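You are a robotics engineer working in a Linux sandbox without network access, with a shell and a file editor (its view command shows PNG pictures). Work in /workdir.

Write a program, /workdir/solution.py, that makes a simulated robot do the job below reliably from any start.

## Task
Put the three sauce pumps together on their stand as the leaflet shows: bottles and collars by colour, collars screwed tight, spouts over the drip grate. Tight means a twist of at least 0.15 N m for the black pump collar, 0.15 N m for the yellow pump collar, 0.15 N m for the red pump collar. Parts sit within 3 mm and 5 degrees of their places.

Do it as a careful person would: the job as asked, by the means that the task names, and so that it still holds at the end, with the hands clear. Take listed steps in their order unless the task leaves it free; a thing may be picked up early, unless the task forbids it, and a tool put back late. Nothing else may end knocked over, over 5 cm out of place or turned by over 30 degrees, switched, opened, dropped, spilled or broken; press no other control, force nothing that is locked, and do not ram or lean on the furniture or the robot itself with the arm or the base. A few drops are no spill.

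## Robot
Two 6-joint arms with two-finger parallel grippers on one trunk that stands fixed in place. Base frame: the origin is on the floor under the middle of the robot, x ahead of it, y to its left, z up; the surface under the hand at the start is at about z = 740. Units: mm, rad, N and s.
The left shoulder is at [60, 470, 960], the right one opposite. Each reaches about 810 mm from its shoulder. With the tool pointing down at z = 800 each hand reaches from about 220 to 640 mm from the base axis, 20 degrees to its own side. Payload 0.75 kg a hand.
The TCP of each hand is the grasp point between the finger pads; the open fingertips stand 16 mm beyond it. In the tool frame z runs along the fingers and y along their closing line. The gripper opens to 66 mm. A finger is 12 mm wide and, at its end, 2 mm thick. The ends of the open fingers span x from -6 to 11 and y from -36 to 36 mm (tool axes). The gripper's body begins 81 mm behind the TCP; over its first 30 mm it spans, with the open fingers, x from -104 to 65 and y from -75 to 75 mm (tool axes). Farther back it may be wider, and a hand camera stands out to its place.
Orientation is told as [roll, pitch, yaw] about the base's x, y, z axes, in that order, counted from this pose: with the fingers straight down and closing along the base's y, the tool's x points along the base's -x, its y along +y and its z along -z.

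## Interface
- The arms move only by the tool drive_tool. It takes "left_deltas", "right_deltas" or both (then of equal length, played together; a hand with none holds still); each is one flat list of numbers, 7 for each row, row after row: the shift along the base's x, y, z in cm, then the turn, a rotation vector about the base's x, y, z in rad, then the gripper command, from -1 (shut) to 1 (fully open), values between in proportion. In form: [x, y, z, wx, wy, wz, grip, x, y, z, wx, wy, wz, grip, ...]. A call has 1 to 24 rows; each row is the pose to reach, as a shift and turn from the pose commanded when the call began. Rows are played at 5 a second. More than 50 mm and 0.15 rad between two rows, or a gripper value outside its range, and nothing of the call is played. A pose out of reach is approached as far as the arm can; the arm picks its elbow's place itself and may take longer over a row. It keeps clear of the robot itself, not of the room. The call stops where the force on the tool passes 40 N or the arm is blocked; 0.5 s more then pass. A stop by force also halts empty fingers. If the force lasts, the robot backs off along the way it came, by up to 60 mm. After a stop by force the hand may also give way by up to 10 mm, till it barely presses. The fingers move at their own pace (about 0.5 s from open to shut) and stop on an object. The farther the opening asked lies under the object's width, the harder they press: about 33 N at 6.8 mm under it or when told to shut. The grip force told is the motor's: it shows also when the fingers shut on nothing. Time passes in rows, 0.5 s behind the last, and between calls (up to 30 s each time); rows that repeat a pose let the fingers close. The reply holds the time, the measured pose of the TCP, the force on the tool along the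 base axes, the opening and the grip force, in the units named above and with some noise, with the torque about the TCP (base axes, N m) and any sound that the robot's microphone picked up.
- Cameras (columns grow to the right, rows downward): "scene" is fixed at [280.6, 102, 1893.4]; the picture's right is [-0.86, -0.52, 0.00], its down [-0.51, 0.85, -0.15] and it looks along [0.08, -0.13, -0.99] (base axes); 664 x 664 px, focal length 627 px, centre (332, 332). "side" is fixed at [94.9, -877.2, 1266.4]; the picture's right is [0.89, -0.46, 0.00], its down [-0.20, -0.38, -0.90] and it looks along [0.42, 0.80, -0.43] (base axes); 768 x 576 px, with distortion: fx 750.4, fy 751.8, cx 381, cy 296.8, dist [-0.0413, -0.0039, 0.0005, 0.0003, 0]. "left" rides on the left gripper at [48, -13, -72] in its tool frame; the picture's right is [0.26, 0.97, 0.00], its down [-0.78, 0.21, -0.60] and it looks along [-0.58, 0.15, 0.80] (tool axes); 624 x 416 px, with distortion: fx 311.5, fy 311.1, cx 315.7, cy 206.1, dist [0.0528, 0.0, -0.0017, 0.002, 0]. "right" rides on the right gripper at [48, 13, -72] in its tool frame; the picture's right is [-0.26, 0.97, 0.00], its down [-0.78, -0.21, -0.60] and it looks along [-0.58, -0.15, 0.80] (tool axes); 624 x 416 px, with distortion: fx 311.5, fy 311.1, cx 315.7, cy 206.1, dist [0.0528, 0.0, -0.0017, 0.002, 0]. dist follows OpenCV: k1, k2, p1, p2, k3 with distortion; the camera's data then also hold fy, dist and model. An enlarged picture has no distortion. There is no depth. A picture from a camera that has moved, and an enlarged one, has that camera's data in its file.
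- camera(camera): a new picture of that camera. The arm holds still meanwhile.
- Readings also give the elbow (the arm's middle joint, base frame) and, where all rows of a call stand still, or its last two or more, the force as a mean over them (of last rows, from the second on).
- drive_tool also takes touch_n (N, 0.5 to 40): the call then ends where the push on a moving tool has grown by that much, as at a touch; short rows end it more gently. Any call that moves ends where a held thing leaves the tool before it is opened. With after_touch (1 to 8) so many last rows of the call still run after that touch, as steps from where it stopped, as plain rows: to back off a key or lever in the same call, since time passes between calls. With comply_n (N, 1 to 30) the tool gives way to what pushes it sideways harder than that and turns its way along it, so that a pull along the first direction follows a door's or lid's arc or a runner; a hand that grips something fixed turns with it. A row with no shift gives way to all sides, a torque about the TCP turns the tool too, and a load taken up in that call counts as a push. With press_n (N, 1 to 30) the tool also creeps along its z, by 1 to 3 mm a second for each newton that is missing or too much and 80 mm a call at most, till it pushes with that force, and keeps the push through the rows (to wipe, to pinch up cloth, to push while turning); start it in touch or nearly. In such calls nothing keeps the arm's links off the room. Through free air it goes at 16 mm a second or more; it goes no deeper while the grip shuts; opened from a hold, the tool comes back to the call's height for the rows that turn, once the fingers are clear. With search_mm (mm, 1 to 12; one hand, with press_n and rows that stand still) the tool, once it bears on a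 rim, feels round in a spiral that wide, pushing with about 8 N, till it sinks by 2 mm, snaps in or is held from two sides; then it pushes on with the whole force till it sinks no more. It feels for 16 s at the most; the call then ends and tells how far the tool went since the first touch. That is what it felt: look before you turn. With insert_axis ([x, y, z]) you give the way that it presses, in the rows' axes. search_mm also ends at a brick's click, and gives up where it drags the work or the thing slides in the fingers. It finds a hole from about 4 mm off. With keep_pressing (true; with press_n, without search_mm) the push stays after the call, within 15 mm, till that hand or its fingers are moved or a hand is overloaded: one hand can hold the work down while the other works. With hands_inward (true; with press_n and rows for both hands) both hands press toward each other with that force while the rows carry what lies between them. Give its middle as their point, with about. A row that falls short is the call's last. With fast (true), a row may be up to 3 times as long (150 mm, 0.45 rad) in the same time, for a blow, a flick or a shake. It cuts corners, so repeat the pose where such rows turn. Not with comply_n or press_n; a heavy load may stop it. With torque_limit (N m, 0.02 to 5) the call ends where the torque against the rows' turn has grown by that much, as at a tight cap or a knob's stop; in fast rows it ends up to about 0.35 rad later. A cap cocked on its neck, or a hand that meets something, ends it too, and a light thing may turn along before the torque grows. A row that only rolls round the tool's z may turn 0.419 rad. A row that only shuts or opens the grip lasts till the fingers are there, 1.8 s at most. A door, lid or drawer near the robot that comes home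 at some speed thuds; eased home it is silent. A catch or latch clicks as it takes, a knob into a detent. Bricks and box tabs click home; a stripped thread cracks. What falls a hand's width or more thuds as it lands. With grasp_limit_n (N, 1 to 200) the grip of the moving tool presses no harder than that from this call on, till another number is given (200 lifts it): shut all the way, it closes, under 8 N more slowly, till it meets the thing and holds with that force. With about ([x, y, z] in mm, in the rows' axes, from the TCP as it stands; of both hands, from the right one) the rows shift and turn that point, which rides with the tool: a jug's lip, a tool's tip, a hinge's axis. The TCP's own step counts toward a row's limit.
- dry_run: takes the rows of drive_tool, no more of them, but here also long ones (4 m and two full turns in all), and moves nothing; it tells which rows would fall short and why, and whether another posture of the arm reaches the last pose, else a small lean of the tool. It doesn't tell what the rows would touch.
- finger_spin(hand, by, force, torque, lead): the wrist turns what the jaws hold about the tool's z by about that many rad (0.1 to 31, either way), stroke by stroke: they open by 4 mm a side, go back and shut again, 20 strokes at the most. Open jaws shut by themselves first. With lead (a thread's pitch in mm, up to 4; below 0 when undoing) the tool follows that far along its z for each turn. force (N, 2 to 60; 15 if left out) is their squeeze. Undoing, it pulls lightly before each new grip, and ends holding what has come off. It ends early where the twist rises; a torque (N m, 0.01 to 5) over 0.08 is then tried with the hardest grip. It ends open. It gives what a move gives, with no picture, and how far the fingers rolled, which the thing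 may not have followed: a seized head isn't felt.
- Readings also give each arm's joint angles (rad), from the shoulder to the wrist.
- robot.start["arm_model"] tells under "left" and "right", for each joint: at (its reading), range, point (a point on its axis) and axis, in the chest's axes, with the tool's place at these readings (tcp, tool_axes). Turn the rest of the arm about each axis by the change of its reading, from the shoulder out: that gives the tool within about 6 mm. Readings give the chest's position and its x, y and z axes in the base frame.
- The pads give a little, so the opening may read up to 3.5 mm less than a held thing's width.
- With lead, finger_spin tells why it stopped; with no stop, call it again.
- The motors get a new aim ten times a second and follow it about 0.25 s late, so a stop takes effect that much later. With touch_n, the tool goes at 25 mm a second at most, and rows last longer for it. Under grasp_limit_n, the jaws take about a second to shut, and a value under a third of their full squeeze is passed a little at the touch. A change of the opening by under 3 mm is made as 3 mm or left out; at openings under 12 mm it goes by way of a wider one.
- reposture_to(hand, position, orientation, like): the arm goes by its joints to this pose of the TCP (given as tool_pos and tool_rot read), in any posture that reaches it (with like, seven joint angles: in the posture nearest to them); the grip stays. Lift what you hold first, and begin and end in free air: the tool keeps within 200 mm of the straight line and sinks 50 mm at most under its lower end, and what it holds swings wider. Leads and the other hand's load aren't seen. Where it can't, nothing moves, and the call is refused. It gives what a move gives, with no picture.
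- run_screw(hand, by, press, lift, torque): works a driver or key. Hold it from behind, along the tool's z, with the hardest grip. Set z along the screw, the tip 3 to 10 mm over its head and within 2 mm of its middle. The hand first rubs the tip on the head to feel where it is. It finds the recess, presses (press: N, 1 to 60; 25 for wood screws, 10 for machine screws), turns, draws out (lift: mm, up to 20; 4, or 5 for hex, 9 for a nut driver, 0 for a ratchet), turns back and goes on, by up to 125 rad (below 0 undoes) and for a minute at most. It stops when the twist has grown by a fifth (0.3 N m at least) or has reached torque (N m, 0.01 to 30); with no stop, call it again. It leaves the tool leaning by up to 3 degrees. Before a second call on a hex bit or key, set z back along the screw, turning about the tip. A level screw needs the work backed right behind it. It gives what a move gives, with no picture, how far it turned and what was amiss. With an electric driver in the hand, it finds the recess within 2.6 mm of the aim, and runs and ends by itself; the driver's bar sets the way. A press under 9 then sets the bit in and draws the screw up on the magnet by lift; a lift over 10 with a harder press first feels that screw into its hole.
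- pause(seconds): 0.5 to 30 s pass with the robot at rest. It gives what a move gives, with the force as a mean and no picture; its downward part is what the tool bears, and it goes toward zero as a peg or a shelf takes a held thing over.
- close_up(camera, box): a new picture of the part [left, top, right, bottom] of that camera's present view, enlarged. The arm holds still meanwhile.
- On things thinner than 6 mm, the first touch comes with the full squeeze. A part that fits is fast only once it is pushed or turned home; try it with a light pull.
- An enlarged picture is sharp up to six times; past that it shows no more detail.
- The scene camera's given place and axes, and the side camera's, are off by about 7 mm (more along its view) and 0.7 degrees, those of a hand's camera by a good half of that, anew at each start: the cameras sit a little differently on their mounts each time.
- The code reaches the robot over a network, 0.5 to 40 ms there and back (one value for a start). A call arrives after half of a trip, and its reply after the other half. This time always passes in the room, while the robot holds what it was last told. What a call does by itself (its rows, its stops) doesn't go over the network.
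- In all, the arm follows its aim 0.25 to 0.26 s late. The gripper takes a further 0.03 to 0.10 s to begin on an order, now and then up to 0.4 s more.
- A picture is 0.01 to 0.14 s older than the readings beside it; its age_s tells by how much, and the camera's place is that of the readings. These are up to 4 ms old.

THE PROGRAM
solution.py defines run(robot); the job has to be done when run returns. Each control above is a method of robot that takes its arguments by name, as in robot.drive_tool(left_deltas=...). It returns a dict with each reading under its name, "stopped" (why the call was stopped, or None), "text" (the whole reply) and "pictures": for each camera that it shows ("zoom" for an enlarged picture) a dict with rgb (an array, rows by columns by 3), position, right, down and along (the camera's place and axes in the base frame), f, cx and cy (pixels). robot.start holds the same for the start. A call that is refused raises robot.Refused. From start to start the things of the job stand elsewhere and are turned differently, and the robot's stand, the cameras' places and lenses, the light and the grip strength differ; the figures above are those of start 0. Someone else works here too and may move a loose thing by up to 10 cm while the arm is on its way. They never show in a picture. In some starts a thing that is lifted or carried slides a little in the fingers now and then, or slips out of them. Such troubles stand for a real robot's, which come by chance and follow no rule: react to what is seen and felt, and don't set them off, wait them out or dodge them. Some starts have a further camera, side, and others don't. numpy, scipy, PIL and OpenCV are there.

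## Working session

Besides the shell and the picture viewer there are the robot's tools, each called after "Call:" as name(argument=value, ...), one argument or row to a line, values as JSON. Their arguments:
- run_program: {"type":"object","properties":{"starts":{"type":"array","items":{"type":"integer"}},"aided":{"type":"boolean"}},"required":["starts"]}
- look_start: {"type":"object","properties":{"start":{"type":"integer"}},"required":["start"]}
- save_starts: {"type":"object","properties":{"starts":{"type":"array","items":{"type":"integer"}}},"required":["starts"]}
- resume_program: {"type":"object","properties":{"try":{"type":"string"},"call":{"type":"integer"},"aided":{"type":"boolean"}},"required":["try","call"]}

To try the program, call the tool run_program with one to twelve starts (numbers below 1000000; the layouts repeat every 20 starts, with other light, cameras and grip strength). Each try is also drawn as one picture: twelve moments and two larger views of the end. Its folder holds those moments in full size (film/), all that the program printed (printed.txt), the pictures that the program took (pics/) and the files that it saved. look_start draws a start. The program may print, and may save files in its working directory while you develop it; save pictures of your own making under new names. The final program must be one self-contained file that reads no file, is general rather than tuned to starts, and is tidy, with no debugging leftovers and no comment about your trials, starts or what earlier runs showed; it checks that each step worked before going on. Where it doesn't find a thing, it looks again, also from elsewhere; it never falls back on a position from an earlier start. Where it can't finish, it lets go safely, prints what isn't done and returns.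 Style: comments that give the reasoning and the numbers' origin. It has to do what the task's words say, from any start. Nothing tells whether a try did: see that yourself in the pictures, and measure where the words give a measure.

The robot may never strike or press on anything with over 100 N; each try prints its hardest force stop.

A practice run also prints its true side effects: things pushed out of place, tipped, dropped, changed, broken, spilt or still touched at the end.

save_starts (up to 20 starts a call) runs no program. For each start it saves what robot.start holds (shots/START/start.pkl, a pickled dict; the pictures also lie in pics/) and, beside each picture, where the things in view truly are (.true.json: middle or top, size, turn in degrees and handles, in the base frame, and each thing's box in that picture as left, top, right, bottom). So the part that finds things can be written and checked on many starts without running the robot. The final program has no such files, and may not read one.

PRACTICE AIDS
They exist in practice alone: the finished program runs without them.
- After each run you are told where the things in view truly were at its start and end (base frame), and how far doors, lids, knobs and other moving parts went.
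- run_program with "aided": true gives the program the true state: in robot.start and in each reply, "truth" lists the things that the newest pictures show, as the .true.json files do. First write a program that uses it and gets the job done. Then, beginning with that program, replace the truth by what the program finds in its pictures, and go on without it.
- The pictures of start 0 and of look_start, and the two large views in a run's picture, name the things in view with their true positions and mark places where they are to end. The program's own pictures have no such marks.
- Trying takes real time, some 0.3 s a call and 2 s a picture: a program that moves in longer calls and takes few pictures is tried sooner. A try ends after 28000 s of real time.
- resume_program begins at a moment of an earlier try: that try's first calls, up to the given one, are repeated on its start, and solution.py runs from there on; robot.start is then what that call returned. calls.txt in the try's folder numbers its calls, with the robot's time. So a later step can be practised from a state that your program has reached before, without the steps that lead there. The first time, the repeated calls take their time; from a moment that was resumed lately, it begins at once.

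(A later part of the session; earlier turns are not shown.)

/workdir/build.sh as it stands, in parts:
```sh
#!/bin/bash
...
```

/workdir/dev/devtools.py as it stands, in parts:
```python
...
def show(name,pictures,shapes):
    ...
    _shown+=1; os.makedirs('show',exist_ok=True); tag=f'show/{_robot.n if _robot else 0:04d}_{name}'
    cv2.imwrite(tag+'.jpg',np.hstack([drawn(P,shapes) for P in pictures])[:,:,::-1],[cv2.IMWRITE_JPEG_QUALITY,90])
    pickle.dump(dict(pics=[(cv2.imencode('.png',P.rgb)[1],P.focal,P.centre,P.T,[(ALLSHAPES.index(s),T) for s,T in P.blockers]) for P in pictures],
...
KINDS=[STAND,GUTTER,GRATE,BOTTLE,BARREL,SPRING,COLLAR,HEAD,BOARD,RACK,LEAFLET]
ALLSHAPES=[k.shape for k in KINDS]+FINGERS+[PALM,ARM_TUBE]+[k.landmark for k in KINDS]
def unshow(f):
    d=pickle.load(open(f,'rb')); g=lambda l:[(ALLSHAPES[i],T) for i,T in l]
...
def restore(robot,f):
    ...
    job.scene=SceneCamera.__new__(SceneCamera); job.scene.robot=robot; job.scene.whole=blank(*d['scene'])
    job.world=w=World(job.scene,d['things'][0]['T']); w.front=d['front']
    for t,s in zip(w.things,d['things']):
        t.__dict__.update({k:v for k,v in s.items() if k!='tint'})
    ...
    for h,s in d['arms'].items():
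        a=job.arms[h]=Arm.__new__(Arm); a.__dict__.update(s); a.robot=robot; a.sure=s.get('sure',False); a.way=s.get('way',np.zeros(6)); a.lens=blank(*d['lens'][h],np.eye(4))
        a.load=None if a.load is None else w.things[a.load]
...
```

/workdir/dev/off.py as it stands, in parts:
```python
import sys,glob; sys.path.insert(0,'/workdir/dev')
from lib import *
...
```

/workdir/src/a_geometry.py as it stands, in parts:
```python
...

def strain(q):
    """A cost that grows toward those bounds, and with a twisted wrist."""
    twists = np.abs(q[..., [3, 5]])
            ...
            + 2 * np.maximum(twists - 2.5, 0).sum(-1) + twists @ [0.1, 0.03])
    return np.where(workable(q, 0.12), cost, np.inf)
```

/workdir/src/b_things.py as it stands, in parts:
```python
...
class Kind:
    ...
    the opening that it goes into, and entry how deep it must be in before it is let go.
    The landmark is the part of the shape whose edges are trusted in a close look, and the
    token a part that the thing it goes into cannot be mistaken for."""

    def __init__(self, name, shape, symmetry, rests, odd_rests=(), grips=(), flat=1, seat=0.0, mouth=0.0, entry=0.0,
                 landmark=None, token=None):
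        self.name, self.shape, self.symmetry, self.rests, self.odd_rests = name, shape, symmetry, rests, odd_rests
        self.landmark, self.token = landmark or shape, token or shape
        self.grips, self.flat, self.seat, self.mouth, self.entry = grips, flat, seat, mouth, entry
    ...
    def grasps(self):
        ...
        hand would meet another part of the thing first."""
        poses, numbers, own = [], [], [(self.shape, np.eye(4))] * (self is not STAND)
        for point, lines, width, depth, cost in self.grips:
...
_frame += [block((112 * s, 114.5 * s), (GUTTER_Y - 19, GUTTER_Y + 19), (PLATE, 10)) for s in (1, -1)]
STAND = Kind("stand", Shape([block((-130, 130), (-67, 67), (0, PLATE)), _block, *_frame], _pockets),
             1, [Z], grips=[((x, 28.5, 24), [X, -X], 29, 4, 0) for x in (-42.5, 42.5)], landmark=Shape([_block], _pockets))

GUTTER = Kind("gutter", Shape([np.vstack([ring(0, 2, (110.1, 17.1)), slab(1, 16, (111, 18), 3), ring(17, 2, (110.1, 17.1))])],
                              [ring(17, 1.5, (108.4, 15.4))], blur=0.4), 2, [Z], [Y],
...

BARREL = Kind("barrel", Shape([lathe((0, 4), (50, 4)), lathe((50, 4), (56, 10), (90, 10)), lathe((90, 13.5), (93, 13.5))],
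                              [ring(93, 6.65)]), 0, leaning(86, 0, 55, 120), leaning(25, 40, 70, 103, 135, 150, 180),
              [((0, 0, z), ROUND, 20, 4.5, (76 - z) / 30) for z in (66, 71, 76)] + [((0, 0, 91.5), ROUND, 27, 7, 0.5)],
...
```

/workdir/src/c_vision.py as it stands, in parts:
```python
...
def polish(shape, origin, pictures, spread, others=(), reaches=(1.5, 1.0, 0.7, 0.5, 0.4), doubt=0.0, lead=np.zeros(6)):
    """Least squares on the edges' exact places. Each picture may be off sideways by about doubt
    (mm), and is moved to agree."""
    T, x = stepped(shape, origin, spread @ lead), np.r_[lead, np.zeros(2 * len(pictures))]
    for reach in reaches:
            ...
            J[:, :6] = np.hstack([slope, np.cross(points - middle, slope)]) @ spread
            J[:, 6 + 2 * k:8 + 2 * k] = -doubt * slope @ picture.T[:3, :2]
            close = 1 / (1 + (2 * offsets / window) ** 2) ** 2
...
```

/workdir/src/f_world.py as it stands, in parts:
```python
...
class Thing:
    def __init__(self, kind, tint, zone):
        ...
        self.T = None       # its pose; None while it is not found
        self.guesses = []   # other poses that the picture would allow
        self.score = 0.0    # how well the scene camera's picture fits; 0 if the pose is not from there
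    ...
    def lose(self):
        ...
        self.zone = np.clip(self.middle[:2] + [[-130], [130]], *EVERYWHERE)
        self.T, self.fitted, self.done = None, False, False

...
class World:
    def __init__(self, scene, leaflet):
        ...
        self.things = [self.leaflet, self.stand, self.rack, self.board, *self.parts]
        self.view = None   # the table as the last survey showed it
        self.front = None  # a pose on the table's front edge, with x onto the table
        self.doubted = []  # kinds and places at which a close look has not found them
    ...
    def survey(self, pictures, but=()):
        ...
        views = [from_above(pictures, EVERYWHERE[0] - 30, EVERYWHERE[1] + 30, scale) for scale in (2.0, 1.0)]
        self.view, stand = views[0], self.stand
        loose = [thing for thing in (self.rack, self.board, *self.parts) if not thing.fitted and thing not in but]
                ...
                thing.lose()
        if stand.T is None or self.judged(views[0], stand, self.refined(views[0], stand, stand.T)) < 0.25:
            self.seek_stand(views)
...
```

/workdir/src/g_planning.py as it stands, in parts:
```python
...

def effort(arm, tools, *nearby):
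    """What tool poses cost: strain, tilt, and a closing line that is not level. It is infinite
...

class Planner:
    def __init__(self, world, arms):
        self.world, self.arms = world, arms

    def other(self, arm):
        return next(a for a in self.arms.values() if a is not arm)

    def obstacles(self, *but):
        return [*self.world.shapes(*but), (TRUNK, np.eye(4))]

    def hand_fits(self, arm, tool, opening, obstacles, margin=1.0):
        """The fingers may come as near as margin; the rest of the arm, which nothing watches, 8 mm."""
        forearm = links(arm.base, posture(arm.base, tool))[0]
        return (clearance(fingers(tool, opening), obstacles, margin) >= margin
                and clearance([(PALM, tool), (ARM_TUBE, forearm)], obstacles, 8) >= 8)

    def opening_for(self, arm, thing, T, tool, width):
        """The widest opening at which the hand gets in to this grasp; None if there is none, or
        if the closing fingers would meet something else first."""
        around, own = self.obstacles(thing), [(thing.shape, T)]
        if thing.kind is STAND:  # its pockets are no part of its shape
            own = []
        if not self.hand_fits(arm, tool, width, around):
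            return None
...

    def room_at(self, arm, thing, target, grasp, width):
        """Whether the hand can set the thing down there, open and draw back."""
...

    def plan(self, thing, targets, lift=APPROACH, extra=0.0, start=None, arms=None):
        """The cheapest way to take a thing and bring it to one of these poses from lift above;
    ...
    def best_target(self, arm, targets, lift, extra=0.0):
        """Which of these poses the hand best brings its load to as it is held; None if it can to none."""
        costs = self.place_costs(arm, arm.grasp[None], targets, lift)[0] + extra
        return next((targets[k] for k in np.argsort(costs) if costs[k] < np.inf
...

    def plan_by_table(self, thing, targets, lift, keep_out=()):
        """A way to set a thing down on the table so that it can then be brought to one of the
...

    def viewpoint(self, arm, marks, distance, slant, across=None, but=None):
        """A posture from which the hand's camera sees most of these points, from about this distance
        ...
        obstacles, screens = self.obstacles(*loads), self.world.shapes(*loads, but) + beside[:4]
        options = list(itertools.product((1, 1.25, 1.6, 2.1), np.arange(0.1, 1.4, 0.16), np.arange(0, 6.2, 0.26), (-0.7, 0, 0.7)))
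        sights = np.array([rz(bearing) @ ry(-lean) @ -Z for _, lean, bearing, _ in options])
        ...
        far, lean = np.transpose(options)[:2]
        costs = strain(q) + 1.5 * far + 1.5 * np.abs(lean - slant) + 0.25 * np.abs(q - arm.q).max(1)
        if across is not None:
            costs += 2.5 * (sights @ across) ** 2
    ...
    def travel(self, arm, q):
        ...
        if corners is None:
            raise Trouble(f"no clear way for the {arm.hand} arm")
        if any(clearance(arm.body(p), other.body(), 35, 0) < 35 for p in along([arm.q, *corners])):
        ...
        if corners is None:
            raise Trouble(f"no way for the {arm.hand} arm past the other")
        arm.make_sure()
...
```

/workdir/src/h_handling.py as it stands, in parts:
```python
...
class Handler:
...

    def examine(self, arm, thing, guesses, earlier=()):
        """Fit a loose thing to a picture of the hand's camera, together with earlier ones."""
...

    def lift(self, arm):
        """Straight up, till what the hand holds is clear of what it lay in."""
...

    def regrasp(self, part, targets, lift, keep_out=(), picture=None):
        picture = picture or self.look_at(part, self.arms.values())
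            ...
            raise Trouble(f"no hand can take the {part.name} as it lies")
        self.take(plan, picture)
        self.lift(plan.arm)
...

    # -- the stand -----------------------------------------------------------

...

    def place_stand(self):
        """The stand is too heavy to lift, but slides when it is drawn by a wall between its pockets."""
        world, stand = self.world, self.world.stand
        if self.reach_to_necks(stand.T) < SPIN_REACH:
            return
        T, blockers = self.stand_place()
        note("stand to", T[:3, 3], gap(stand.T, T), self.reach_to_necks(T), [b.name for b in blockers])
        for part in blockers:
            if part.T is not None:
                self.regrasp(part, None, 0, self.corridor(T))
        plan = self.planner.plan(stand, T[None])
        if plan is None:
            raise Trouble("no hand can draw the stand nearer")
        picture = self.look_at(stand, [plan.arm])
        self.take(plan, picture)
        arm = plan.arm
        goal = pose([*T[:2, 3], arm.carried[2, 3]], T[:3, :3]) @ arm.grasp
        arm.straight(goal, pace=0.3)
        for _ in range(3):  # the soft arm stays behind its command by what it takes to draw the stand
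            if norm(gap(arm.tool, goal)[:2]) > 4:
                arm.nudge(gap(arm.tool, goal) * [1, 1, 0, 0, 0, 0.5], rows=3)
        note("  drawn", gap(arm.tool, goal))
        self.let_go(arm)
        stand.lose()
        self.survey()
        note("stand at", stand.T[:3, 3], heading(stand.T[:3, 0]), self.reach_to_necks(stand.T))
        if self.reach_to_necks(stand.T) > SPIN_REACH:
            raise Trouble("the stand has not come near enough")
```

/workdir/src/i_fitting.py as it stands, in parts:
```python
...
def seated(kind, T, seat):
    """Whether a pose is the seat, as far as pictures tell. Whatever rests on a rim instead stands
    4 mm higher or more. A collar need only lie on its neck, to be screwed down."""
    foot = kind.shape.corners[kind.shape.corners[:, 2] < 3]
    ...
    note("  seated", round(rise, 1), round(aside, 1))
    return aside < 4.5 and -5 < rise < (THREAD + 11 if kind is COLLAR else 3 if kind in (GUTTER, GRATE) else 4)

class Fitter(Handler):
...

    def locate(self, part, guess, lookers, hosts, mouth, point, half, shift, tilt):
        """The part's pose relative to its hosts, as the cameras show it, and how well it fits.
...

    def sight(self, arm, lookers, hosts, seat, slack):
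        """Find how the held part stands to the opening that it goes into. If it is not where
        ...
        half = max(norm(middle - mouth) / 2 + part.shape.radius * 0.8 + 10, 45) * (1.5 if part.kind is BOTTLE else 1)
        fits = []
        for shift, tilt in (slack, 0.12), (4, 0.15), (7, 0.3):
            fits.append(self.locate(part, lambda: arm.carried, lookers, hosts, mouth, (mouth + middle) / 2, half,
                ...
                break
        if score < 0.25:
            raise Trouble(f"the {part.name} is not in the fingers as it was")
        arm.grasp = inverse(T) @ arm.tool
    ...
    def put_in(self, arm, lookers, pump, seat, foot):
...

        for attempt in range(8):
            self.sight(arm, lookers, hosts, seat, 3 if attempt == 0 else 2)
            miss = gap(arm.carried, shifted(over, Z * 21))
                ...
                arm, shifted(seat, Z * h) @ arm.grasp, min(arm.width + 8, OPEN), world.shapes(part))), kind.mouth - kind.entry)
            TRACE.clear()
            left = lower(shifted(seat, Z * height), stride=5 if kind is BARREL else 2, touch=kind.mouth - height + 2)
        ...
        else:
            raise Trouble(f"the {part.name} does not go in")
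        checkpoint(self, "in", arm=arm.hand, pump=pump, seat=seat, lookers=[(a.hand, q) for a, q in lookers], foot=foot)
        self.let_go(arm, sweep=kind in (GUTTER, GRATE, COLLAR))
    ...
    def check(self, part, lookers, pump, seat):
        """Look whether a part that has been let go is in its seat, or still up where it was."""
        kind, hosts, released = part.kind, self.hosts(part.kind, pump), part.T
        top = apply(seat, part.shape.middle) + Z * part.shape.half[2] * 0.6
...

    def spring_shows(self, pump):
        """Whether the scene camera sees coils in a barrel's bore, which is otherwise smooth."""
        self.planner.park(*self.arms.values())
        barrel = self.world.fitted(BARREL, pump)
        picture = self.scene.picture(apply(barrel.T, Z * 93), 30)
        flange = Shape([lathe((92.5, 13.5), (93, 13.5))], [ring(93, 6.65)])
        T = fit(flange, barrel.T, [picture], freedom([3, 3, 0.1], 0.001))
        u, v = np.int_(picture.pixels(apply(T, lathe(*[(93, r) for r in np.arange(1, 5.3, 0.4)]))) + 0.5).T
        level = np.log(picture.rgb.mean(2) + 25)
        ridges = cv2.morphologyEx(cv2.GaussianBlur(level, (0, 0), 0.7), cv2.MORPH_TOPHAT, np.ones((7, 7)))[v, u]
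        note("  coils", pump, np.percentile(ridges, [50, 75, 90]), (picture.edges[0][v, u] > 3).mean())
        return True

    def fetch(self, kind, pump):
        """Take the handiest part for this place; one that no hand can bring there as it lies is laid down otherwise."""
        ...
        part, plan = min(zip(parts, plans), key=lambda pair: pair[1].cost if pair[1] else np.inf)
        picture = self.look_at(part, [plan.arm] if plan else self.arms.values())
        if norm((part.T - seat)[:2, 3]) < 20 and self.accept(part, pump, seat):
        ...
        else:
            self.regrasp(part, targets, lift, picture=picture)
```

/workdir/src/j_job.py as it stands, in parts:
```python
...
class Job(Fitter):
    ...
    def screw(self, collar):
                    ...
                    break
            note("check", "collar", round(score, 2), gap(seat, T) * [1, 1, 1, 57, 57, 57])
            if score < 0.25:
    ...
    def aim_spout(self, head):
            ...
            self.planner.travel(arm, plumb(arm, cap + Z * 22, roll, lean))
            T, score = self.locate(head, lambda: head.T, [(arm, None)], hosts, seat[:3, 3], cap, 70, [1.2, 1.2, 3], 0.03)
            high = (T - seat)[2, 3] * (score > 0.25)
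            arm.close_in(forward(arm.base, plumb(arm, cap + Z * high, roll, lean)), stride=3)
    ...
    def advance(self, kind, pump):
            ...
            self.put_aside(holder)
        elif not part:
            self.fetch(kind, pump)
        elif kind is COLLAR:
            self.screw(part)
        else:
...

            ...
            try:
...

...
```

View /workdir/start0/pics/000_scene.png

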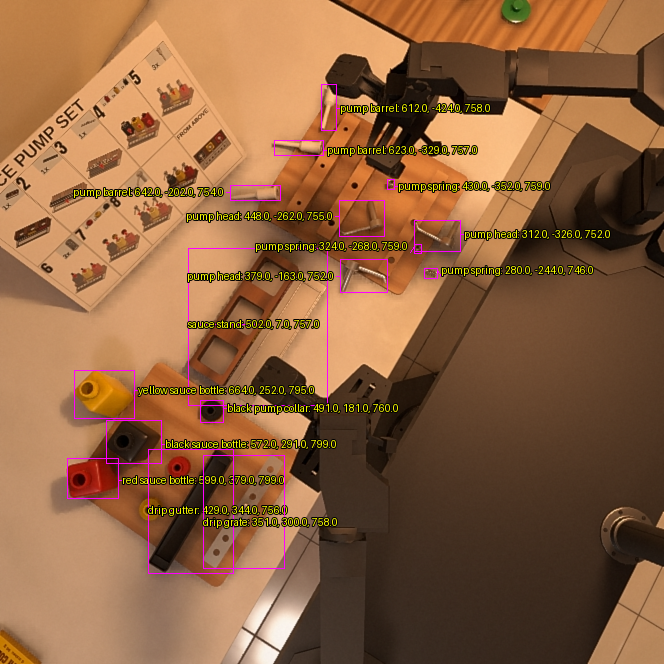

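```bash
cd /workdir; cat > /tmp/e1.py <<'EOF'
import sys; sys.path.insert(0,'/workdir/dev')
from ed import *
# --- geometry
sub('a_geometry.py','''def strain(q):
    """A cost that grows toward those bounds, and with a twisted wrist."""''','''def strain(q, spare=0.12):
    """A cost that grows toward those bounds, and with a twisted wrist."""''')
sub('a_geometry.py','return np.where(workable(q, 0.12), cost, np.inf)','return np.where(workable(q, spare), cost, np.inf)')
# --- things
sub('b_things.py','''    The landmark is the part of the shape whose edges are trusted in a close look, and the
    token a part that the thing it goes into cannot be mistaken for."""''','''    The landmark is the part of the shape whose edges are trusted in a close look, the token a
    part that the thing it goes into cannot be mistaken for, and the body what fingers meet."""''')
sub('b_things.py','landmark=None, token=None):','landmark=None, token=None, body=None):')
sub('b_things.py','self.landmark, self.token = landmark or shape, token or shape','self.landmark, self.token, self.body = landmark or shape, token or shape, body or shape')
sub('b_things.py','[(self.shape, np.eye(4))] * (self is not STAND)','[(self.body, np.eye(4))]')
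between('b_things.py','STAND = Kind("stand"','GUTTER = Kind(','''_walls = [block((-128, 128), ys, (PLATE, BLOCK_TOP)) for ys in ((-8.5, 0.5), (56.5, 65.5))]
_walls += [block(xs, (0, 57), (PLATE, BLOCK_TOP)) for xs in ((-128, -113), (-57, -28), (28, 57), (113, 128))]
_plate = block((-130, 130), (-67, 67), (0, PLATE))
STAND = Kind("stand", Shape([_plate, _block, *_frame], _pockets), 1, [Z],
             grips=[((x, y, z), [X, -X], 29, 4, (z - 24) / 10 + abs(y - 28.5) / 50)
                    for x in (-42.5, 42.5) for y in (17, 28.5, 40) for z in (24, 28)],
             landmark=Shape([_block], _pockets), body=Shape([_plate, *_walls, *_frame]))

''')
# --- vision
sub('c_vision.py','''    """Least squares on the edges' exact places. Each picture may be off sideways by about doubt
    (mm), and is moved to agree."""
    T, x = stepped(shape, origin, spread @ lead), np.r_[lead, np.zeros(2 * len(pictures))]''','''    """Least squares on the edges' exact places. Each picture but the first may be off sideways by
    about doubt (mm), and is moved to agree."""
    T, x = stepped(shape, origin, spread @ lead), np.r_[lead, np.zeros(2 * len(pictures))]''')
sub('c_vision.py','= -doubt * slope @ picture.T[:3, :2]','= -doubt * (k > 0) * slope @ picture.T[:3, :2]')
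# --- world
sub('f_world.py','''        self.view = None   # the table as the last survey showed it
''','''        self.view = None   # the table as the last survey showed it,
        self.stood = None  # and the stand's pose then
''')
between('f_world.py','        if stand.T is None or self.judged(views[0], stand',None,'''        self.follow_stand(views)
        self.seek(views, loose)

    def follow_stand(self, views):
        """What is fitted goes along with it."""
        stand, riders = self.stand, {part: part.T for part in self.parts if part.fitted}
        T = None if stand.T is None else self.refined(views[0], stand, stand.T)
        if T is None or self.judged(views[0], stand, T) < 0.25:
            for thing in (stand, *riders):
                thing.T = None
            self.seek(views, [stand])
            T = stand.T
        # Seen between the bottles, its place is less sure than it was; 2 mm count as no change.
        stand.T = self.stood if T is None or (riders and norm(gap(self.stood, T) * [1, 1, 1, 0, 0, 130]) < 2) else T
        for part, before in riders.items():
            part.T = stand.T @ inverse(self.stood) @ before
        self.stood = stand.T
        if T is None:
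            raise Trouble("the stand is not in sight")
''')
sub('f_world.py','self.view, stand = views[0], self.stand','self.view = views[0]')
# --- planner
between('g_planning.py','def effort(','class Planner:','''def effort(arm, tools, *nearby, care=1.0):
    """What tool poses cost: strain, tilt, and a closing line that is not level. It is infinite
    where the hand would be on the table, or the arm could not go on to the nearby poses.
    Plans are made with full care, and carried out with half of the margins."""
    q = posture(arm.base, tools)
    cost = strain(q, 0.12 * care) + 0.5 * np.arccos(np.clip(-tools[..., 2, 2], -1, 1)) ** 2 + 3 * np.abs(tools[..., 2, 1])
    good = lowest(PALM, tools) > TABLE + 10 * care
    for others in nearby:
        p = posture(arm.base, others)
        good &= workable(p, 0.16 * care - 0.08) & (np.abs(p - q).max(-1) < 1.3 - 0.4 * care)
    return np.where(good, cost, np.inf)


''')
between('g_planning.py','        self.world, self.arms = world, arms','    def opening_for','''        self.world, self.arms = world, arms
        self.mishaps = 0  # in the present step

    def whim(self, *features):
        """After mishaps, a smooth random cost over the options, so that the next try goes otherwise."""
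        chance, features = np.random.default_rng(self.mishaps), np.concatenate(features, -1)
        return 0.2 * min(self.mishaps, 4) * (1 + np.sin(features @ chance.normal(0, 2, features.shape[-1]) + chance.uniform(0, 2 * np.pi)))

    def other(self, arm):
        return next(a for a in self.arms.values() if a is not arm)

    def obstacles(self, *but):
        return [*self.world.shapes(*but), (TRUNK, np.eye(4))]

    def hand_fits(self, arm, tool, opening, obstacles, care=1.0):
        """The fingers may come as near as 1 mm; the rest of the arm, which nothing watches, 8 mm."""
        forearm, near = links(arm.base, posture(arm.base, tool))[0], 3 * care - 2
        return (clearance(fingers(tool, opening), obstacles, near) >= near
                and clearance([(PALM, tool), (ARM_TUBE, forearm)], obstacles, 8 * care) >= 8 * care)

''')
sub('g_planning.py','''self.obstacles(thing), [(thing.shape, T)]
        if thing.kind is STAND:  # its pockets are no part of its shape
            own = []
''','''self.obstacles(thing), [(thing.kind.body, T)]
''')
between('g_planning.py','    def room_at(','    def plan(','''    def room_at(self, arm, thing, target, grasp, width, care=1.0):
        """Whether the hand can set the thing down there, open and draw back."""
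        around, tool = self.obstacles(thing), target @ grasp
        return all(self.hand_fits(arm, T, min(width + 8, OPEN), around, care)
                   for T in (tool, backed(tool, 20), backed(tool, APPROACH), shifted(tool, Z * APPROACH)))

    def pick_costs(self, arm, kind, T):
        tools = T @ kind.grasps[0]
        return (effort(arm, tools, backed(tools, APPROACH), shifted(tools, Z * APPROACH)) + kind.grasps[2]
                + self.whim(tools[:, :3, 2], tools[:, :3, 1], kind.grasps[0][:, :3, 3] / 30))

    def place_costs(self, arm, grasps, targets, lift, care=1.0):
        tools = targets @ grasps[:, None]
        return effort(arm, tools, backed(tools, APPROACH), shifted(tools, Z * lift), care=care) + self.whim(tools[..., :3, 2])

''')
between('g_planning.py','        costs = self.place_costs(arm, arm.grasp[None]','    def plan_by_table','''        for care in 1.0, 0.5:
            costs = self.place_costs(arm, arm.grasp[None], targets, lift, care)[0] + extra
            for k in np.argsort(costs)[:np.isfinite(costs).sum()]:
                if self.room_at(arm, arm.load, targets[k], arm.grasp, arm.width, care):
                    return targets[k]
        return None

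''')
between('g_planning.py','    def viewpoint(','        options = list(itertools','''    def viewpoint(self, arm, marks, distance, slant, across=None, unlike=(), but=None):
        """A posture from which the hand's camera sees most of these points, and its cost: from about
        this distance and angle from the vertical, and 45 degrees or more from the directions unlike.
        With across it is at right angles to that direction if it can be, and beside the other arm."""
        point, other = marks.mean(0), self.other(arm).body()
        loads, beside = [a.load for a in self.arms.values()], other * (across is not None)
        obstacles, screens = self.obstacles(*loads), self.world.shapes(*loads, but) + other[:4]
''')
sub('g_planning.py','''0.25 * np.abs(q - arm.q).max(1)
''','''0.25 * np.abs(q - arm.q).max(1) + self.whim(sights)
        costs += sum(17 * np.maximum(sights @ direction - 0.7, 0) for direction in unlike)
''')
sub('g_planning.py','raise Trouble(f"no clear way','raise NoWay(f"no clear way')
sub('g_planning.py','raise Trouble(f"no way for','raise NoWay(f"no way for')
# --- handling
between('h_handling.py','    def examine(','    def lift(','''    def miss(self, thing):
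        self.world.doubted.append((thing.kind, thing.middle))
        if thing is not self.world.stand:
            thing.lose()
        raise Trouble(f"the {thing.name} is not where it was seen")

    def look_at(self, thing, arms):
        """Find how a loose thing lies by close pictures from two sides, or three if these leave doubt
        (for the stand, which lies flat, one does), all taken by the hand that has the best first view."""
        world, planner, shape = self.world, self.planner, thing.kind.landmark
        middle, pictures, score = world.low_middle(thing), [], 0.0
        marks = apply(thing.T, shape.core[:12]) + middle - thing.middle
        for slant in 0.55, 0.7, 0.2:
            sights = [unit(middle - picture.eye) for picture in pictures]
            q, _, arm = min([(*planner.viewpoint(arm, marks, 130 + shape.radius, slant, unlike=sights, but=thing), arm) for arm in arms],
                            key=lambda view: view[1])
            if q is None:
                raise Trouble(f"no hand can get a close look at the {thing.name}")
            planner.travel(arm, q)
            pictures.append(arm.picture(middle, shape.radius + 25))
            arms, others = [arm], world.shapes(thing) + planner.other(arm).body()
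            if thing is world.stand:
                score, T = matched(STAND, thing.T, pictures, freedom([4, 4, 3], [0.003, 0.003, 0.03]), others)
            elif len(pictures) > 1:
                score, T = world.identify(thing, pictures, others)
            if score > 0.33:
                break
        note("look", thing.name, arm.hand, len(pictures), round(score, 2), apply(T, shape.middle), T[:3, 2], gap(thing.T, T) * [1, 1, 1, 57, 57, 57])
        show("look", pictures, [(shape, T)])
        if score < 0.2:
            self.miss(thing)
        # The hand's frame is tied to the scene camera's here, so that what lies around is where
        # the hand expects it. A small thing's height is no surer than the hand's own.
        off, thing.score = world.tie(thing, T) if thing.score else (np.zeros(3), 0.0)
        off = off * [1, 1, 1 if thing is world.stand else 0.4]
        note("  tie", off, round(thing.score, 2), arm.base - SHOULDER[arm.hand])
        if thing.score < 0.25 or norm(off) > 7 or norm(arm.base + off - SHOULDER[arm.hand]) > 10:
            off, thing.score = np.zeros(3), 0.0
        arm.base = arm.base + off
        for picture in pictures:
            picture.move(pose(off))
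        if thing is not world.stand:
            thing.T, thing.guesses = levelled(thing.kind, shifted(T, off)), [shifted(T, off)]
        return pictures

    def recheck(self, arm, thing, earlier):
        """A last look, from where the hand goes in: there it errs as it will at the grasp. The
        earlier pictures, if they are this hand's, add the depth."""
        kind, earlier = thing.kind, [picture for picture in earlier if picture.hand == arm.hand]
        picture = arm.picture(thing.middle, kind.shape.radius + 18)
        others = self.world.shapes(thing) + self.planner.other(arm).body()
        spread = looseness(kind, thing.T, [2, 2, 1.5] if earlier else [4, 4, 2], 1.0)
        score, T = matched(kind, thing.T, [picture], spread, others)
        note("recheck", thing.name, round(score, 2), gap(thing.T, T) * [1, 1, 1, 57, 57, 57])
        show("recheck", [picture], [(kind.landmark, T)])
        if score < 0.18:
            self.miss(thing)
        T = polish(kind.landmark, T, [picture, *earlier], spread, others, doubt=1.0)
        note("  both", gap(thing.T, T) * [1, 1, 1, 57, 57, 57])
        thing.T = untwisted(kind, T, thing.T)

    def take(self, plan, pictures):
        arm, thing = plan.arm, plan.thing
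        tool = thing.T @ plan.grasp
        note("take", thing.name, arm.hand, "cost", round(plan.cost, 2), "tool", tool[:3, 3], tool[:3, 2], "grasp", plan.grasp[:3, 3], plan.opening)
        arm.opening = plan.opening
        self.planner.travel(arm, posture(arm.base, backed(tool, APPROACH)))
        self.recheck(arm, thing, pictures)
        tool = thing.T @ plan.grasp
        arm.straight(backed(tool, 14), pace=0.4)
        left = arm.close_in(tool, TIP, tool[:3, 2], stride=3)
        note("  miss", round(left, 1), gap(arm.tool, tool))
        if left > 4:
            self.draw_back(arm)
            thing.lose()
            raise Trouble(f"the fingers are held back {left:.0f} mm before the {thing.name}")
        if left > 0.7:  # fingertips that bear on something would drag as they close
            arm.nudge(np.r_[-(arm.pressing @ tool[:3, 2] + 1) * tool[:3, 2], 0, 0, 0])
        arm.grip(0)
        note("  width", arm.width, "of", plan.width)
        thing.score = 0.0
        # The pads give by 1 to 3.5 mm.
        if not plan.width - 3.6 < arm.width < plan.width + 2.5:
            thing.lose()
            raise Trouble(f"the fingers shut to {arm.width} mm on the {thing.name}, not to {plan.width}")
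        # Closing has drawn the thing into the middle between the fingers.
        aside = (inverse(arm.tool) @ tool)[1, 3]
        arm.load, arm.grasp, arm.held = thing, inverse(thing.T) @ arm.tool @ pose(Y * aside), arm.width

''')
between('h_handling.py','    def regrasp(','    # -- the stand','''    def regrasp(self, part, targets, lift, keep_out=(), pictures=None):
        pictures = pictures or self.look_at(part, self.arms.values())
        plan = self.planner.plan_by_table(part, targets, lift, keep_out)
        if plan is None:
            raise Trouble(f"no hand can take the {part.name} as it lies")
        self.take(plan, pictures)
        self.lift(plan.arm)
        self.set_down(plan.arm, plan.target)

''')
between('h_handling.py','    def place_stand(',None,'''    def place_stand(self):
        for _ in range(5):
            if self.reach_to_necks(self.world.stand.T) < SPIN_REACH:
                return
            T, blockers = self.stand_place()
            note("stand to", T[:3, 3], gap(self.world.stand.T, T), self.reach_to_necks(T), [b.name for b in blockers])
            for part in blockers:
                if part.T is not None:
                    self.regrasp(part, None, 0, self.corridor(T))
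            self.draw_stand(T)
        raise Trouble("the stand does not come near enough")

    def draw_stand(self, T):
        """The stand is too heavy to lift, but slides when it is drawn by a wall between its pockets.
        A hand that has to lie flat to reach it may bring it only part of the way."""
        stand, shares = self.world.stand, np.array([1, 0.75, 0.5, 0.3])
        legs = np.array([nudged(stand.T, gap(stand.T, T) * share) for share in shares])
        plan = self.planner.plan(stand, legs, extra=2 * (shares < 1) + 2 * (1 - shares))
        if plan is None:
            raise Trouble("no hand can draw the stand nearer")
        arm = plan.arm
        self.take(plan, self.look_at(stand, [arm]))
        goal = pose([*plan.target[:2, 3], arm.carried[2, 3]], plan.target[:3, :3]) @ arm.grasp
        arm.straight(goal, pace=0.3)
        for _ in range(3):  # the soft arm stays behind its command by what it takes to draw the stand
            if norm(gap(arm.tool, goal)[:2]) > 4:
                arm.nudge(gap(arm.tool, goal) * [1, 1, 0, 0, 0, 0.5], rows=3)
        note("  drawn", gap(arm.tool, goal))
        self.let_go(arm)
        stand.lose()
        self.survey()
        note("stand at", stand.T[:3, 3], heading(stand.T[:3, 0]), self.reach_to_necks(stand.T))
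''')
EOF
python3 /tmp/e1.py; cat /tmp/s4.txt; grep -n "def stand_place" -A3 src/h_handling.py | head; cat dev/p4.py | head -30
```

```text
229:    def stand_place(self):
230-        """Where to draw the stand, and the parts that lie in its way. Each neck must come under a
231-        hand that points straight down, for only so can a collar be spun. The nearer, the less
232-        turned and the easier to reach, the better."""
from off import *
for run,call in (('048_start21',423),('048_start24',751)):
    job,e=state(run,call); w=job.world; P=job.planner
    part=[p for p in w.parts if p.kind is BARREL and not p.fitted][0]
    print(run,part.middle,part.T[:3,2],[ (t.name,t.middle.round()) for t in w.things if t.T is not None and t is not part and norm(t.middle-part.middle)<110])
    print('in rack frame',apply(inverse(w.rack.T),[part.T[:3,3],apply(part.T,Z*93)]))
    for arm in job.arms.values():
        c=P.pick_costs(arm,BARREL,part.T); ok=np.flatnonzero(np.isfinite(c)); g,wd,_=BARREL.grasps
        good=[i for i in ok[np.argsort(c[ok])][:400] if P.opening_for(arm,part,part.T,part.T@g[i],wd[i])]
        print(arm.hand,len(c),len(ok),len(good),c[good[:3]], [ (part.T@g[i])[:3,2] for i in good[:3]])
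        if len(ok):
            i=ok[np.argmin(c[ok])]; tool=part.T@g[i]; print(' best',c[i],tool[:3,3],tool[:3,2],[(t.name,round(clearance(fingers(tool,wd[i]),[(t.shape,t.T)],5,0),1)) for t in w.things if t.T is not None and t is not part and norm(t.middle-part.middle)<250],clearance(fingers(tool,wd[i]),[],5))
```

```bash
cd /workdir; cat > /tmp/e2.py <<'EOF'
import sys; sys.path.insert(0,'/workdir/dev')
from ed import *
sub('f_world.py','''        self.guesses = []   # other poses''','''        self.lost = False   # its pose is in doubt, and kept only to steer clear of
        self.guesses = []   # other poses''')
sub('f_world.py','self.T, self.fitted, self.done = None, False, False','self.lost, self.fitted, self.done = True, False, False')
sub('f_world.py','''                thing.lose()
        self.follow_stand(views)''','''                thing.lose()
        for thing in self.things:
            thing.T, thing.lost = None if thing.lost else thing.T, False
        self.follow_stand(views)''')
sub('h_handling.py','''        if thing is not self.world.stand:
            thing.lose()
        raise Trouble(f"the {thing.name} is not where''','''        thing.lose()
        raise Trouble(f"the {thing.name} is not where''')
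between('i_fitting.py','    def locate(','    def sight(','''    def pictures_of(self, part, lookers, hosts, mouth, point, half):
        """Registered pictures by these arms, each given with the posture to look from (None: as it stands)."""
        pictures = {}
        for looker, q in sorted(lookers, key=lambda view: view[1] is not None and norm(view[0].q - view[1])):
            with contextlib.suppress(NoWay):
                if q is not None and np.abs(looker.q - q).max() > 0.1:
                    self.planner.travel(looker, q)
                if picture := self.registered(looker, hosts, mouth, point, half):
                    pictures[picture] = looker
        if not pictures:
            raise Trouble(f"the {hosts[0].name} is not where it was")
        for picture, looker in pictures.items():
            # The gutter's shape is solid, and would hide the grate that lies in it.
            picture.blockers += self.in_the_way(looker, part, *hosts[1:] * (part.kind is GRATE))
        return list(pictures)

    def locate(self, part, pictures, *tries):
        """The part's pose, and how well it fits the picture that shows it best. A try is a guess, and the
        shift and swing (mm) that it is sought within; they are made in turn, till one fits well."""
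        kind, fits = part.kind, []
        for guess, shift, swing in tries:
            T = untwisted(kind, fit(kind.landmark, guess, pictures, looseness(kind, guess, shift, swing)), guess)
            scores = np.array([[picture.agreement(shape, T) for picture in pictures] for shape in (kind.landmark, kind.token)])
            fits.append((T, scores.max(1).min()))
            note("  locate", part.name, scores.ravel(), gap(guess, T) * [1, 1, 1, 57, 57, 57])
            if fits[-1][1] > 0.38:
                break
        show("locate", pictures, [(kind.landmark, max(fits, key=lambda f: f[1])[0])])
        return max(fits, key=lambda f: f[1])

''')
between('i_fitting.py','        fits = []\n        for shift, tilt in (slack','        if score < 0.25:\n            raise Trouble(f"the {part.name} is not in the fingers','''        pictures = self.pictures_of(part, lookers, hosts, mouth, (mouth + middle) / 2, half)
        T, score = self.locate(part, pictures, *[(arm.carried, mm, min(mm, part.shape.radius * tilt))
                                                 for mm, tilt in ((slack, 0.12), (4, 0.15), (7, 0.3))])
''')
between('i_fitting.py','            TRACE.clear()','        else:\n            raise Trouble(f"the {part.name} does not go in")','''            goal = shifted(seat, Z * height)
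            TRACE.clear()
            left = lower(goal, stride=5 if kind is BARREL else 2, touch=kind.mouth - height + 2)
            note("  down", round(left, 1), [(*(t[:3] + Z * (height - kind.mouth)).round(1).tolist(), round(float(t[-1]))) for t in TRACE])
            # A collar goes over the barrel's flange easily, but mostly lands on the rim of the neck.
            # It is rubbed to and fro till it drops; the bottle's top gives by 3 mm of that.
            for turn in np.arange(6 * (kind is COLLAR)) * np.pi / 2:
                if left > 3:
                    across = rz(turn) @ unit(arm.tool[:3, 1] * [1, 1, 0])
                    arm.nudge(np.zeros(6), then=[across * s for s in (2, 4, 6, 6, 4, 2, 0, -2, -4, -6, -6, -4, -2, 0, 2, 4, 2, 0)])
                    left = lower(goal, stride=1.5, touch=10)
                    note("  rub", round(left, 1), arm.pressing)
            if kind is COLLAR and left <= 3:
                break
            depth = sunk()
            if 3 < depth < kind.entry - 1.7:  # it is past the rim, and only rubs on the walls
                lower(goal, stride=2)
                depth = sunk()
            if depth > kind.entry - 1.7:
                break
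            arm.straight(shifted(arm.tool, Z * (22 + max(depth, 0))), pace=0.4)
''')
sub('i_fitting.py','''        for attempt in range(8):
            self.sight(arm, lookers, hosts, seat, 3 if''','''        def sunk():
            self.sight(arm, lookers, hosts, seat, 1.5)
            note("  depth", round(kind.mouth - (apply(arm.carried, foot) - apply(seat, foot))[:, 2].mean(), 1))
            return kind.mouth - (apply(arm.carried, foot) - apply(seat, foot))[:, 2].mean()

        for attempt in range(8):
            self.sight(arm, lookers, hosts, seat, 3 if''')
between('i_fitting.py','        kind, hosts, released = part.kind','        if score < 0.25:\n            part.lose()','''        kind, top = part.kind, apply(seat, part.shape.middle) + Z * part.shape.half[2] * 0.6
        pictures = self.pictures_of(part, lookers, self.hosts(kind, pump), top, top, max(part.shape.radius + 10, 45))
        guesses = [shifted(seat, Z * THREAD * (kind is COLLAR))] * (kind is not SPRING) + [part.T]
        T, score = self.locate(part, pictures, *[(guess, [1.5, 1.5, 4], min(3, part.shape.radius * 0.13)) for guess in guesses])
        note("check", part.name, round(score, 2), gap(seat, T) * [1, 1, 1, 57, 57, 57])
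        # A spring that is down shows from above only.
        if kind is SPRING and (T[2, 3] < seat[2, 3] + 15 or min(picture.agreement(kind.token, T) for picture in pictures) < 0.25):
            T, score = seat, float(self.spring_shows(pump))
''')
between('i_fitting.py','    def spring_shows(','    def fetch(','''    def spring_shows(self, pump):
        """Whether the scene camera sees coils in a barrel's bore, which is otherwise smooth."""
        self.planner.park(*self.arms.values())
        for other in POCKETS:
            barrel = self.world.fitted(BARREL, other)
            picture = self.scene.picture(apply(barrel.T, Z * 93), 30)
            T = fit(FLANGE, barrel.T, [picture], freedom([3, 3, 0.1], 0.001))
            stripes = picture.at(picture.striped(T[:3, 3]), apply(T, lathe(*[(93, r) for r in np.arange(0.5, 4, 0.5)])))
            note("  coils", other, other == pump or bool(self.world.fitted(SPRING, other)), np.percentile(stripes, [25, 50, 75]))
            show("bore_" + other, [picture], [(FLANGE, T)])
        return True

''')
sub('b_things.py','''BARREL = Kind("barrel", Shape([lathe((0, 4), (50, 4)), lathe((50, 4), (56, 10), (90, 10)), lathe((90, 13.5), (93, 13.5))],
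                              [ring(93, 6.65)]), 0,''','''_flange, _bore = lathe((90, 13.5), (93, 13.5)), [ring(93, 6.65)]
FLANGE = Shape([_flange], _bore)
BARREL = Kind("barrel", Shape([lathe((0, 4), (50, 4)), lathe((50, 4), (56, 10), (90, 10)), _flange], _bore),
              0,''')
sub('i_fitting.py','picture = self.look_at(part, [plan.arm]','pictures = self.look_at(part, [plan.arm]')
sub('i_fitting.py','self.take(plan, picture)','self.take(plan, pictures)')
sub('i_fitting.py','picture=picture)','pictures=pictures)')
sub('i_fitting.py','''(THREAD + 11 if kind is COLLAR else 3 if kind in (GUTTER, GRATE) else 4)''','''{GUTTER: 3, GRATE: 3, BARREL: 5, COLLAR: THREAD + 11, HEAD: 7}.get(kind, 4)''')
sub('i_fitting.py','''Whatever rests on a rim instead stands
    4 mm higher or more. A collar''','''Whatever rests on a rim instead stands
    higher by its mouth, 4 mm or more. A collar''')
# job
between('j_job.py','            fits = []\n            for guess in collar.T','            note("check", "collar"','''            pictures = self.pictures_of(collar, [(arm, None)], hosts, neck, neck, 55)
            T, score = self.locate(collar, pictures, *[(guess, [1.2, 1.2, 3], 3.3) for guess in (collar.T, shifted(seat, Z * THREAD))])
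''')
sub('j_job.py','''            T, score = self.locate(head, lambda: head.T, [(arm, None)], hosts, seat[:3, 3], cap, 70, [1.2, 1.2, 3], 0.03)
''','''            T, score = self.locate(head, self.pictures_of(head, [(arm, None)], hosts, seat[:3, 3], cap, 70), (head.T, [1.2, 1.2, 3], 1.5))
''')
sub('j_job.py','''        elif not part:
            self.fetch(kind, pump)''','''        elif not part:
            if STEPS.index((kind, pump)) <= 2:  # the first bottle ends all drawing
                self.place_stand()
            self.fetch(kind, pump)''')
between('j_job.py','    def persist(','    def review(','''    def persist(self, action, *arguments):
        """Try an action again after each mishap. What is held is first kept, then kept while stock
        is taken, and the third time set down to be taken anew."""
        for attempt in range(16):
            try:
                if self.world:
                    self.planner.mishaps = attempt
                if self.world and attempt:
                    self.free_hands(keep=attempt % 3)
                    if attempt % 3 != 1 or not any(arm.load for arm in self.arms.values()):
                        self.survey()
                return action(*arguments)
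            except Exception as error:
                print(f"{action.__name__}: {error}")
                note("TROUBLE", action.__name__, error)
        raise Trouble("it went wrong time after time")

''')
EOF
python3 /tmp/e2.py; python3 - <<'EOF'
s=open('/workdir/dev/devtools.py').read()
s=s.replace("+[k.landmark for k in KINDS]\n","+[k.landmark for k in KINDS]+[FLANGE]\n")
s=s.replace("w.front=d['front']\n","w.front=d['front']; w.stood=d['things'][1]['T']\n")
s=s.replace("a.way=s.get('way',np.zeros(6));","a.way=s.get('way',np.zeros(6)); a.held=s.get('held',0.0);")
s=s.replace("np.hstack([drawn(P,shapes) for P in pictures])","np.hstack([drawn(P,shapes) for P in pictures])")
open('/workdir/dev/devtools.py','w').write(s)
EOF
cat /tmp/s4.txt; grep -n "upright(" src/*.py
```

```text
gutter 10 scores [0.43 0.49 0.56 0.58] trials 8.0 s 1.9 dz [-1.3  0.   1.1]
grate 10 scores [0.49 0.53 0.64 0.7 ] trials 8.0 s 1.8 dz [-2.4  0.   1. ]
bottle 30 scores [0.34 0.38 0.49 0.56] trials 8.0 s 2.7 dz [0.  1.  2.1]
barrel 30 scores [0.28 0.42 0.51 0.56] trials 8.0 s 2.3 dz [-4. -1.  2.]
spring 30 scores [0.51 0.53 0.65 0.7 ] trials 8.0 s 3.5 dz [-2.  0.  2.]
collar 10 scores [0.4  0.49 0.63 0.82] trials 8.0 s 2.0 dz [-1.   1.   3.1]
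head 29 scores [0.13 0.27 0.39 0.44] trials 8.0 s 3.7 dz [-2.   0.   3.2]
('60', 'gutter', True, 0.43, np.True_, [5, 3, 0], 7, 0, 8, 1.9)
('60', 'grate', True, 0.53, np.True_, [2, 1, -6], 1, 0, 8, 1.9)
('60', 'head', True, 0.4, np.True_, [-2, 3, 7], 80, 81, 8, 3.6)
('60', 'head', True, 0.26, np.False_, [-1, 1, 0], 70, 71, 8, 3.4)
('65', 'head', True, 0.2, np.True_, [8, 2, -14], 86, 81, 8, 3.7)
('73', 'head', False, 0.43, np.False_, [-1, -2, 4], 35, 34, 8, 4.2)
('73', 'head', True, 0.13, np.True_, [10, -4, 3], 56, 34, 8, 3.7)
('74', 'head', True, 0.27, np.False_, [4, -2, 2], 6, 2, 8, 3.9)
('74', 'head', True, 0.41, np.True_, [5, -2, 5], 85, 86, 8, 4.3)
('75', 'barrel', False, 0.15, np.True_, [132, -104, -18], 37, 90, 8, 2.0)
('77', 'black bottle', True, 0.47, np.True_, [-2, -2, 5], 12, 10, 8, 2.2)
('77', 'black collar', True, 0.4, np.True_, [0, 0, 1], 5, 0, 8, 2.2)
('77', 'barrel', True, 0.46, np.True_, [-2, 2, -5], 84, 84, 8, 2.2)
('77', 'spring', True, 0.53, np.True_, [2, -2, -13], 0, 0, 8, 3.0)

real	3m38.098s
user	7m6.147s
sys	0m2.030s
src/f_world.py:48:def upright(shape, T):
```

```bash
cd /workdir; python3 - <<'EOF'
import sys; sys.path.insert(0,'dev')
from ed import *
between('f_world.py','def upright(','class World:','')
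EOF
./build.sh dev/j1.py; cat > /tmp/v.py <<'EOF'
import sys; sys.path.insert(0,'/workdir/dev')
from off import *
ims=[]
for r,name,cond in (('60','gutter',None),('60','grate',None),('77','spring',None),('65','head',None)):
    job,d=looks(f'051_start{r}'); w=job.world; S=d['truth'][0]; off=np.subtract(S['centre'],w.stand.middle)*[1,1,0]
    for l in d['looks']:
        t=w.parts[l['k']]
        if t.name!=name: continue
        T=pickle.load(open(f'/tmp/id{r}_{l["k"]}_{int(l["true"])}.pkl','rb')); mid=apply(T,t.shape.middle)
        i=min([i for i in d['truth'] if i['name']==truthname(t)],key=lambda i:norm(np.subtract(i['centre'],mid))); e=np.subtract(i['centre'],mid)-off
        if name in('spring','head') and abs(e[2])<8: continue
        print(r,name,i,mid,t.middle,[unpack(p).eye-mid for p in l['pics']])
        ims+=[drawn(unpack(p),[(t.shape,T)],900) for p in l['pics']]
tile(ims,4,(416,277))
EOF
python3 /tmp/v.py
```

```text
60 gutter {'name': 'drip gutter', 'centre': [429.0, 344.0, 756.0], 'size': [222.0, 36.0, 17.0], 'yaw': 91.0, 'tilt': 0, 'foot_top_z': [748.0, 765.0]} [429.2  345.54 756.16] [432.01 348.04 756.9 ] [array([  6.43,  93.47, 223.79]), array([101.34,  19.  , 221.49])]
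60 grate {'name': 'drip grate', 'centre': [351.0, 300.0, 758.0], 'size': [214.0, 28.0, 21.0], 'yaw': -92.0, 'tilt': 0, 'foot_top_z': [748.0, 769.0]} [353.79 303.43 764.18] [353.62 303.46 759.31] [array([ 60.97, -93.7 , 208.96]), array([109.57,  37.04, 188.09])]
77 spring {'name': 'pump spring', 'centre': [504.0, -196.0, 759.0], 'size': [12.0, 12.0, 22.0], 'yaw': -82.0, 'tilt': 0, 'foot_top_z': [748.0, 770.0]} [ 499.12 -187.08  772.16] [ 500.91 -187.    779.88] [array([-37.36,  43.73, 138.36]), array([-38.22,  41.56, 129.48])]
65 head {'name': 'pump head', 'centre': [494.0, -397.0, 775.0], 'size': [26.0, 85.0, 60.0], 'yaw': -168.0, 'tilt': 81, 'foot_top_z': [736.0, 814.0]} [ 495.18 -401.5   789.44] [ 502.05 -389.86  791.43] [array([-57.3 , -39.49, 172.64]), array([ 74.13, -72.82, 153.53])]
```

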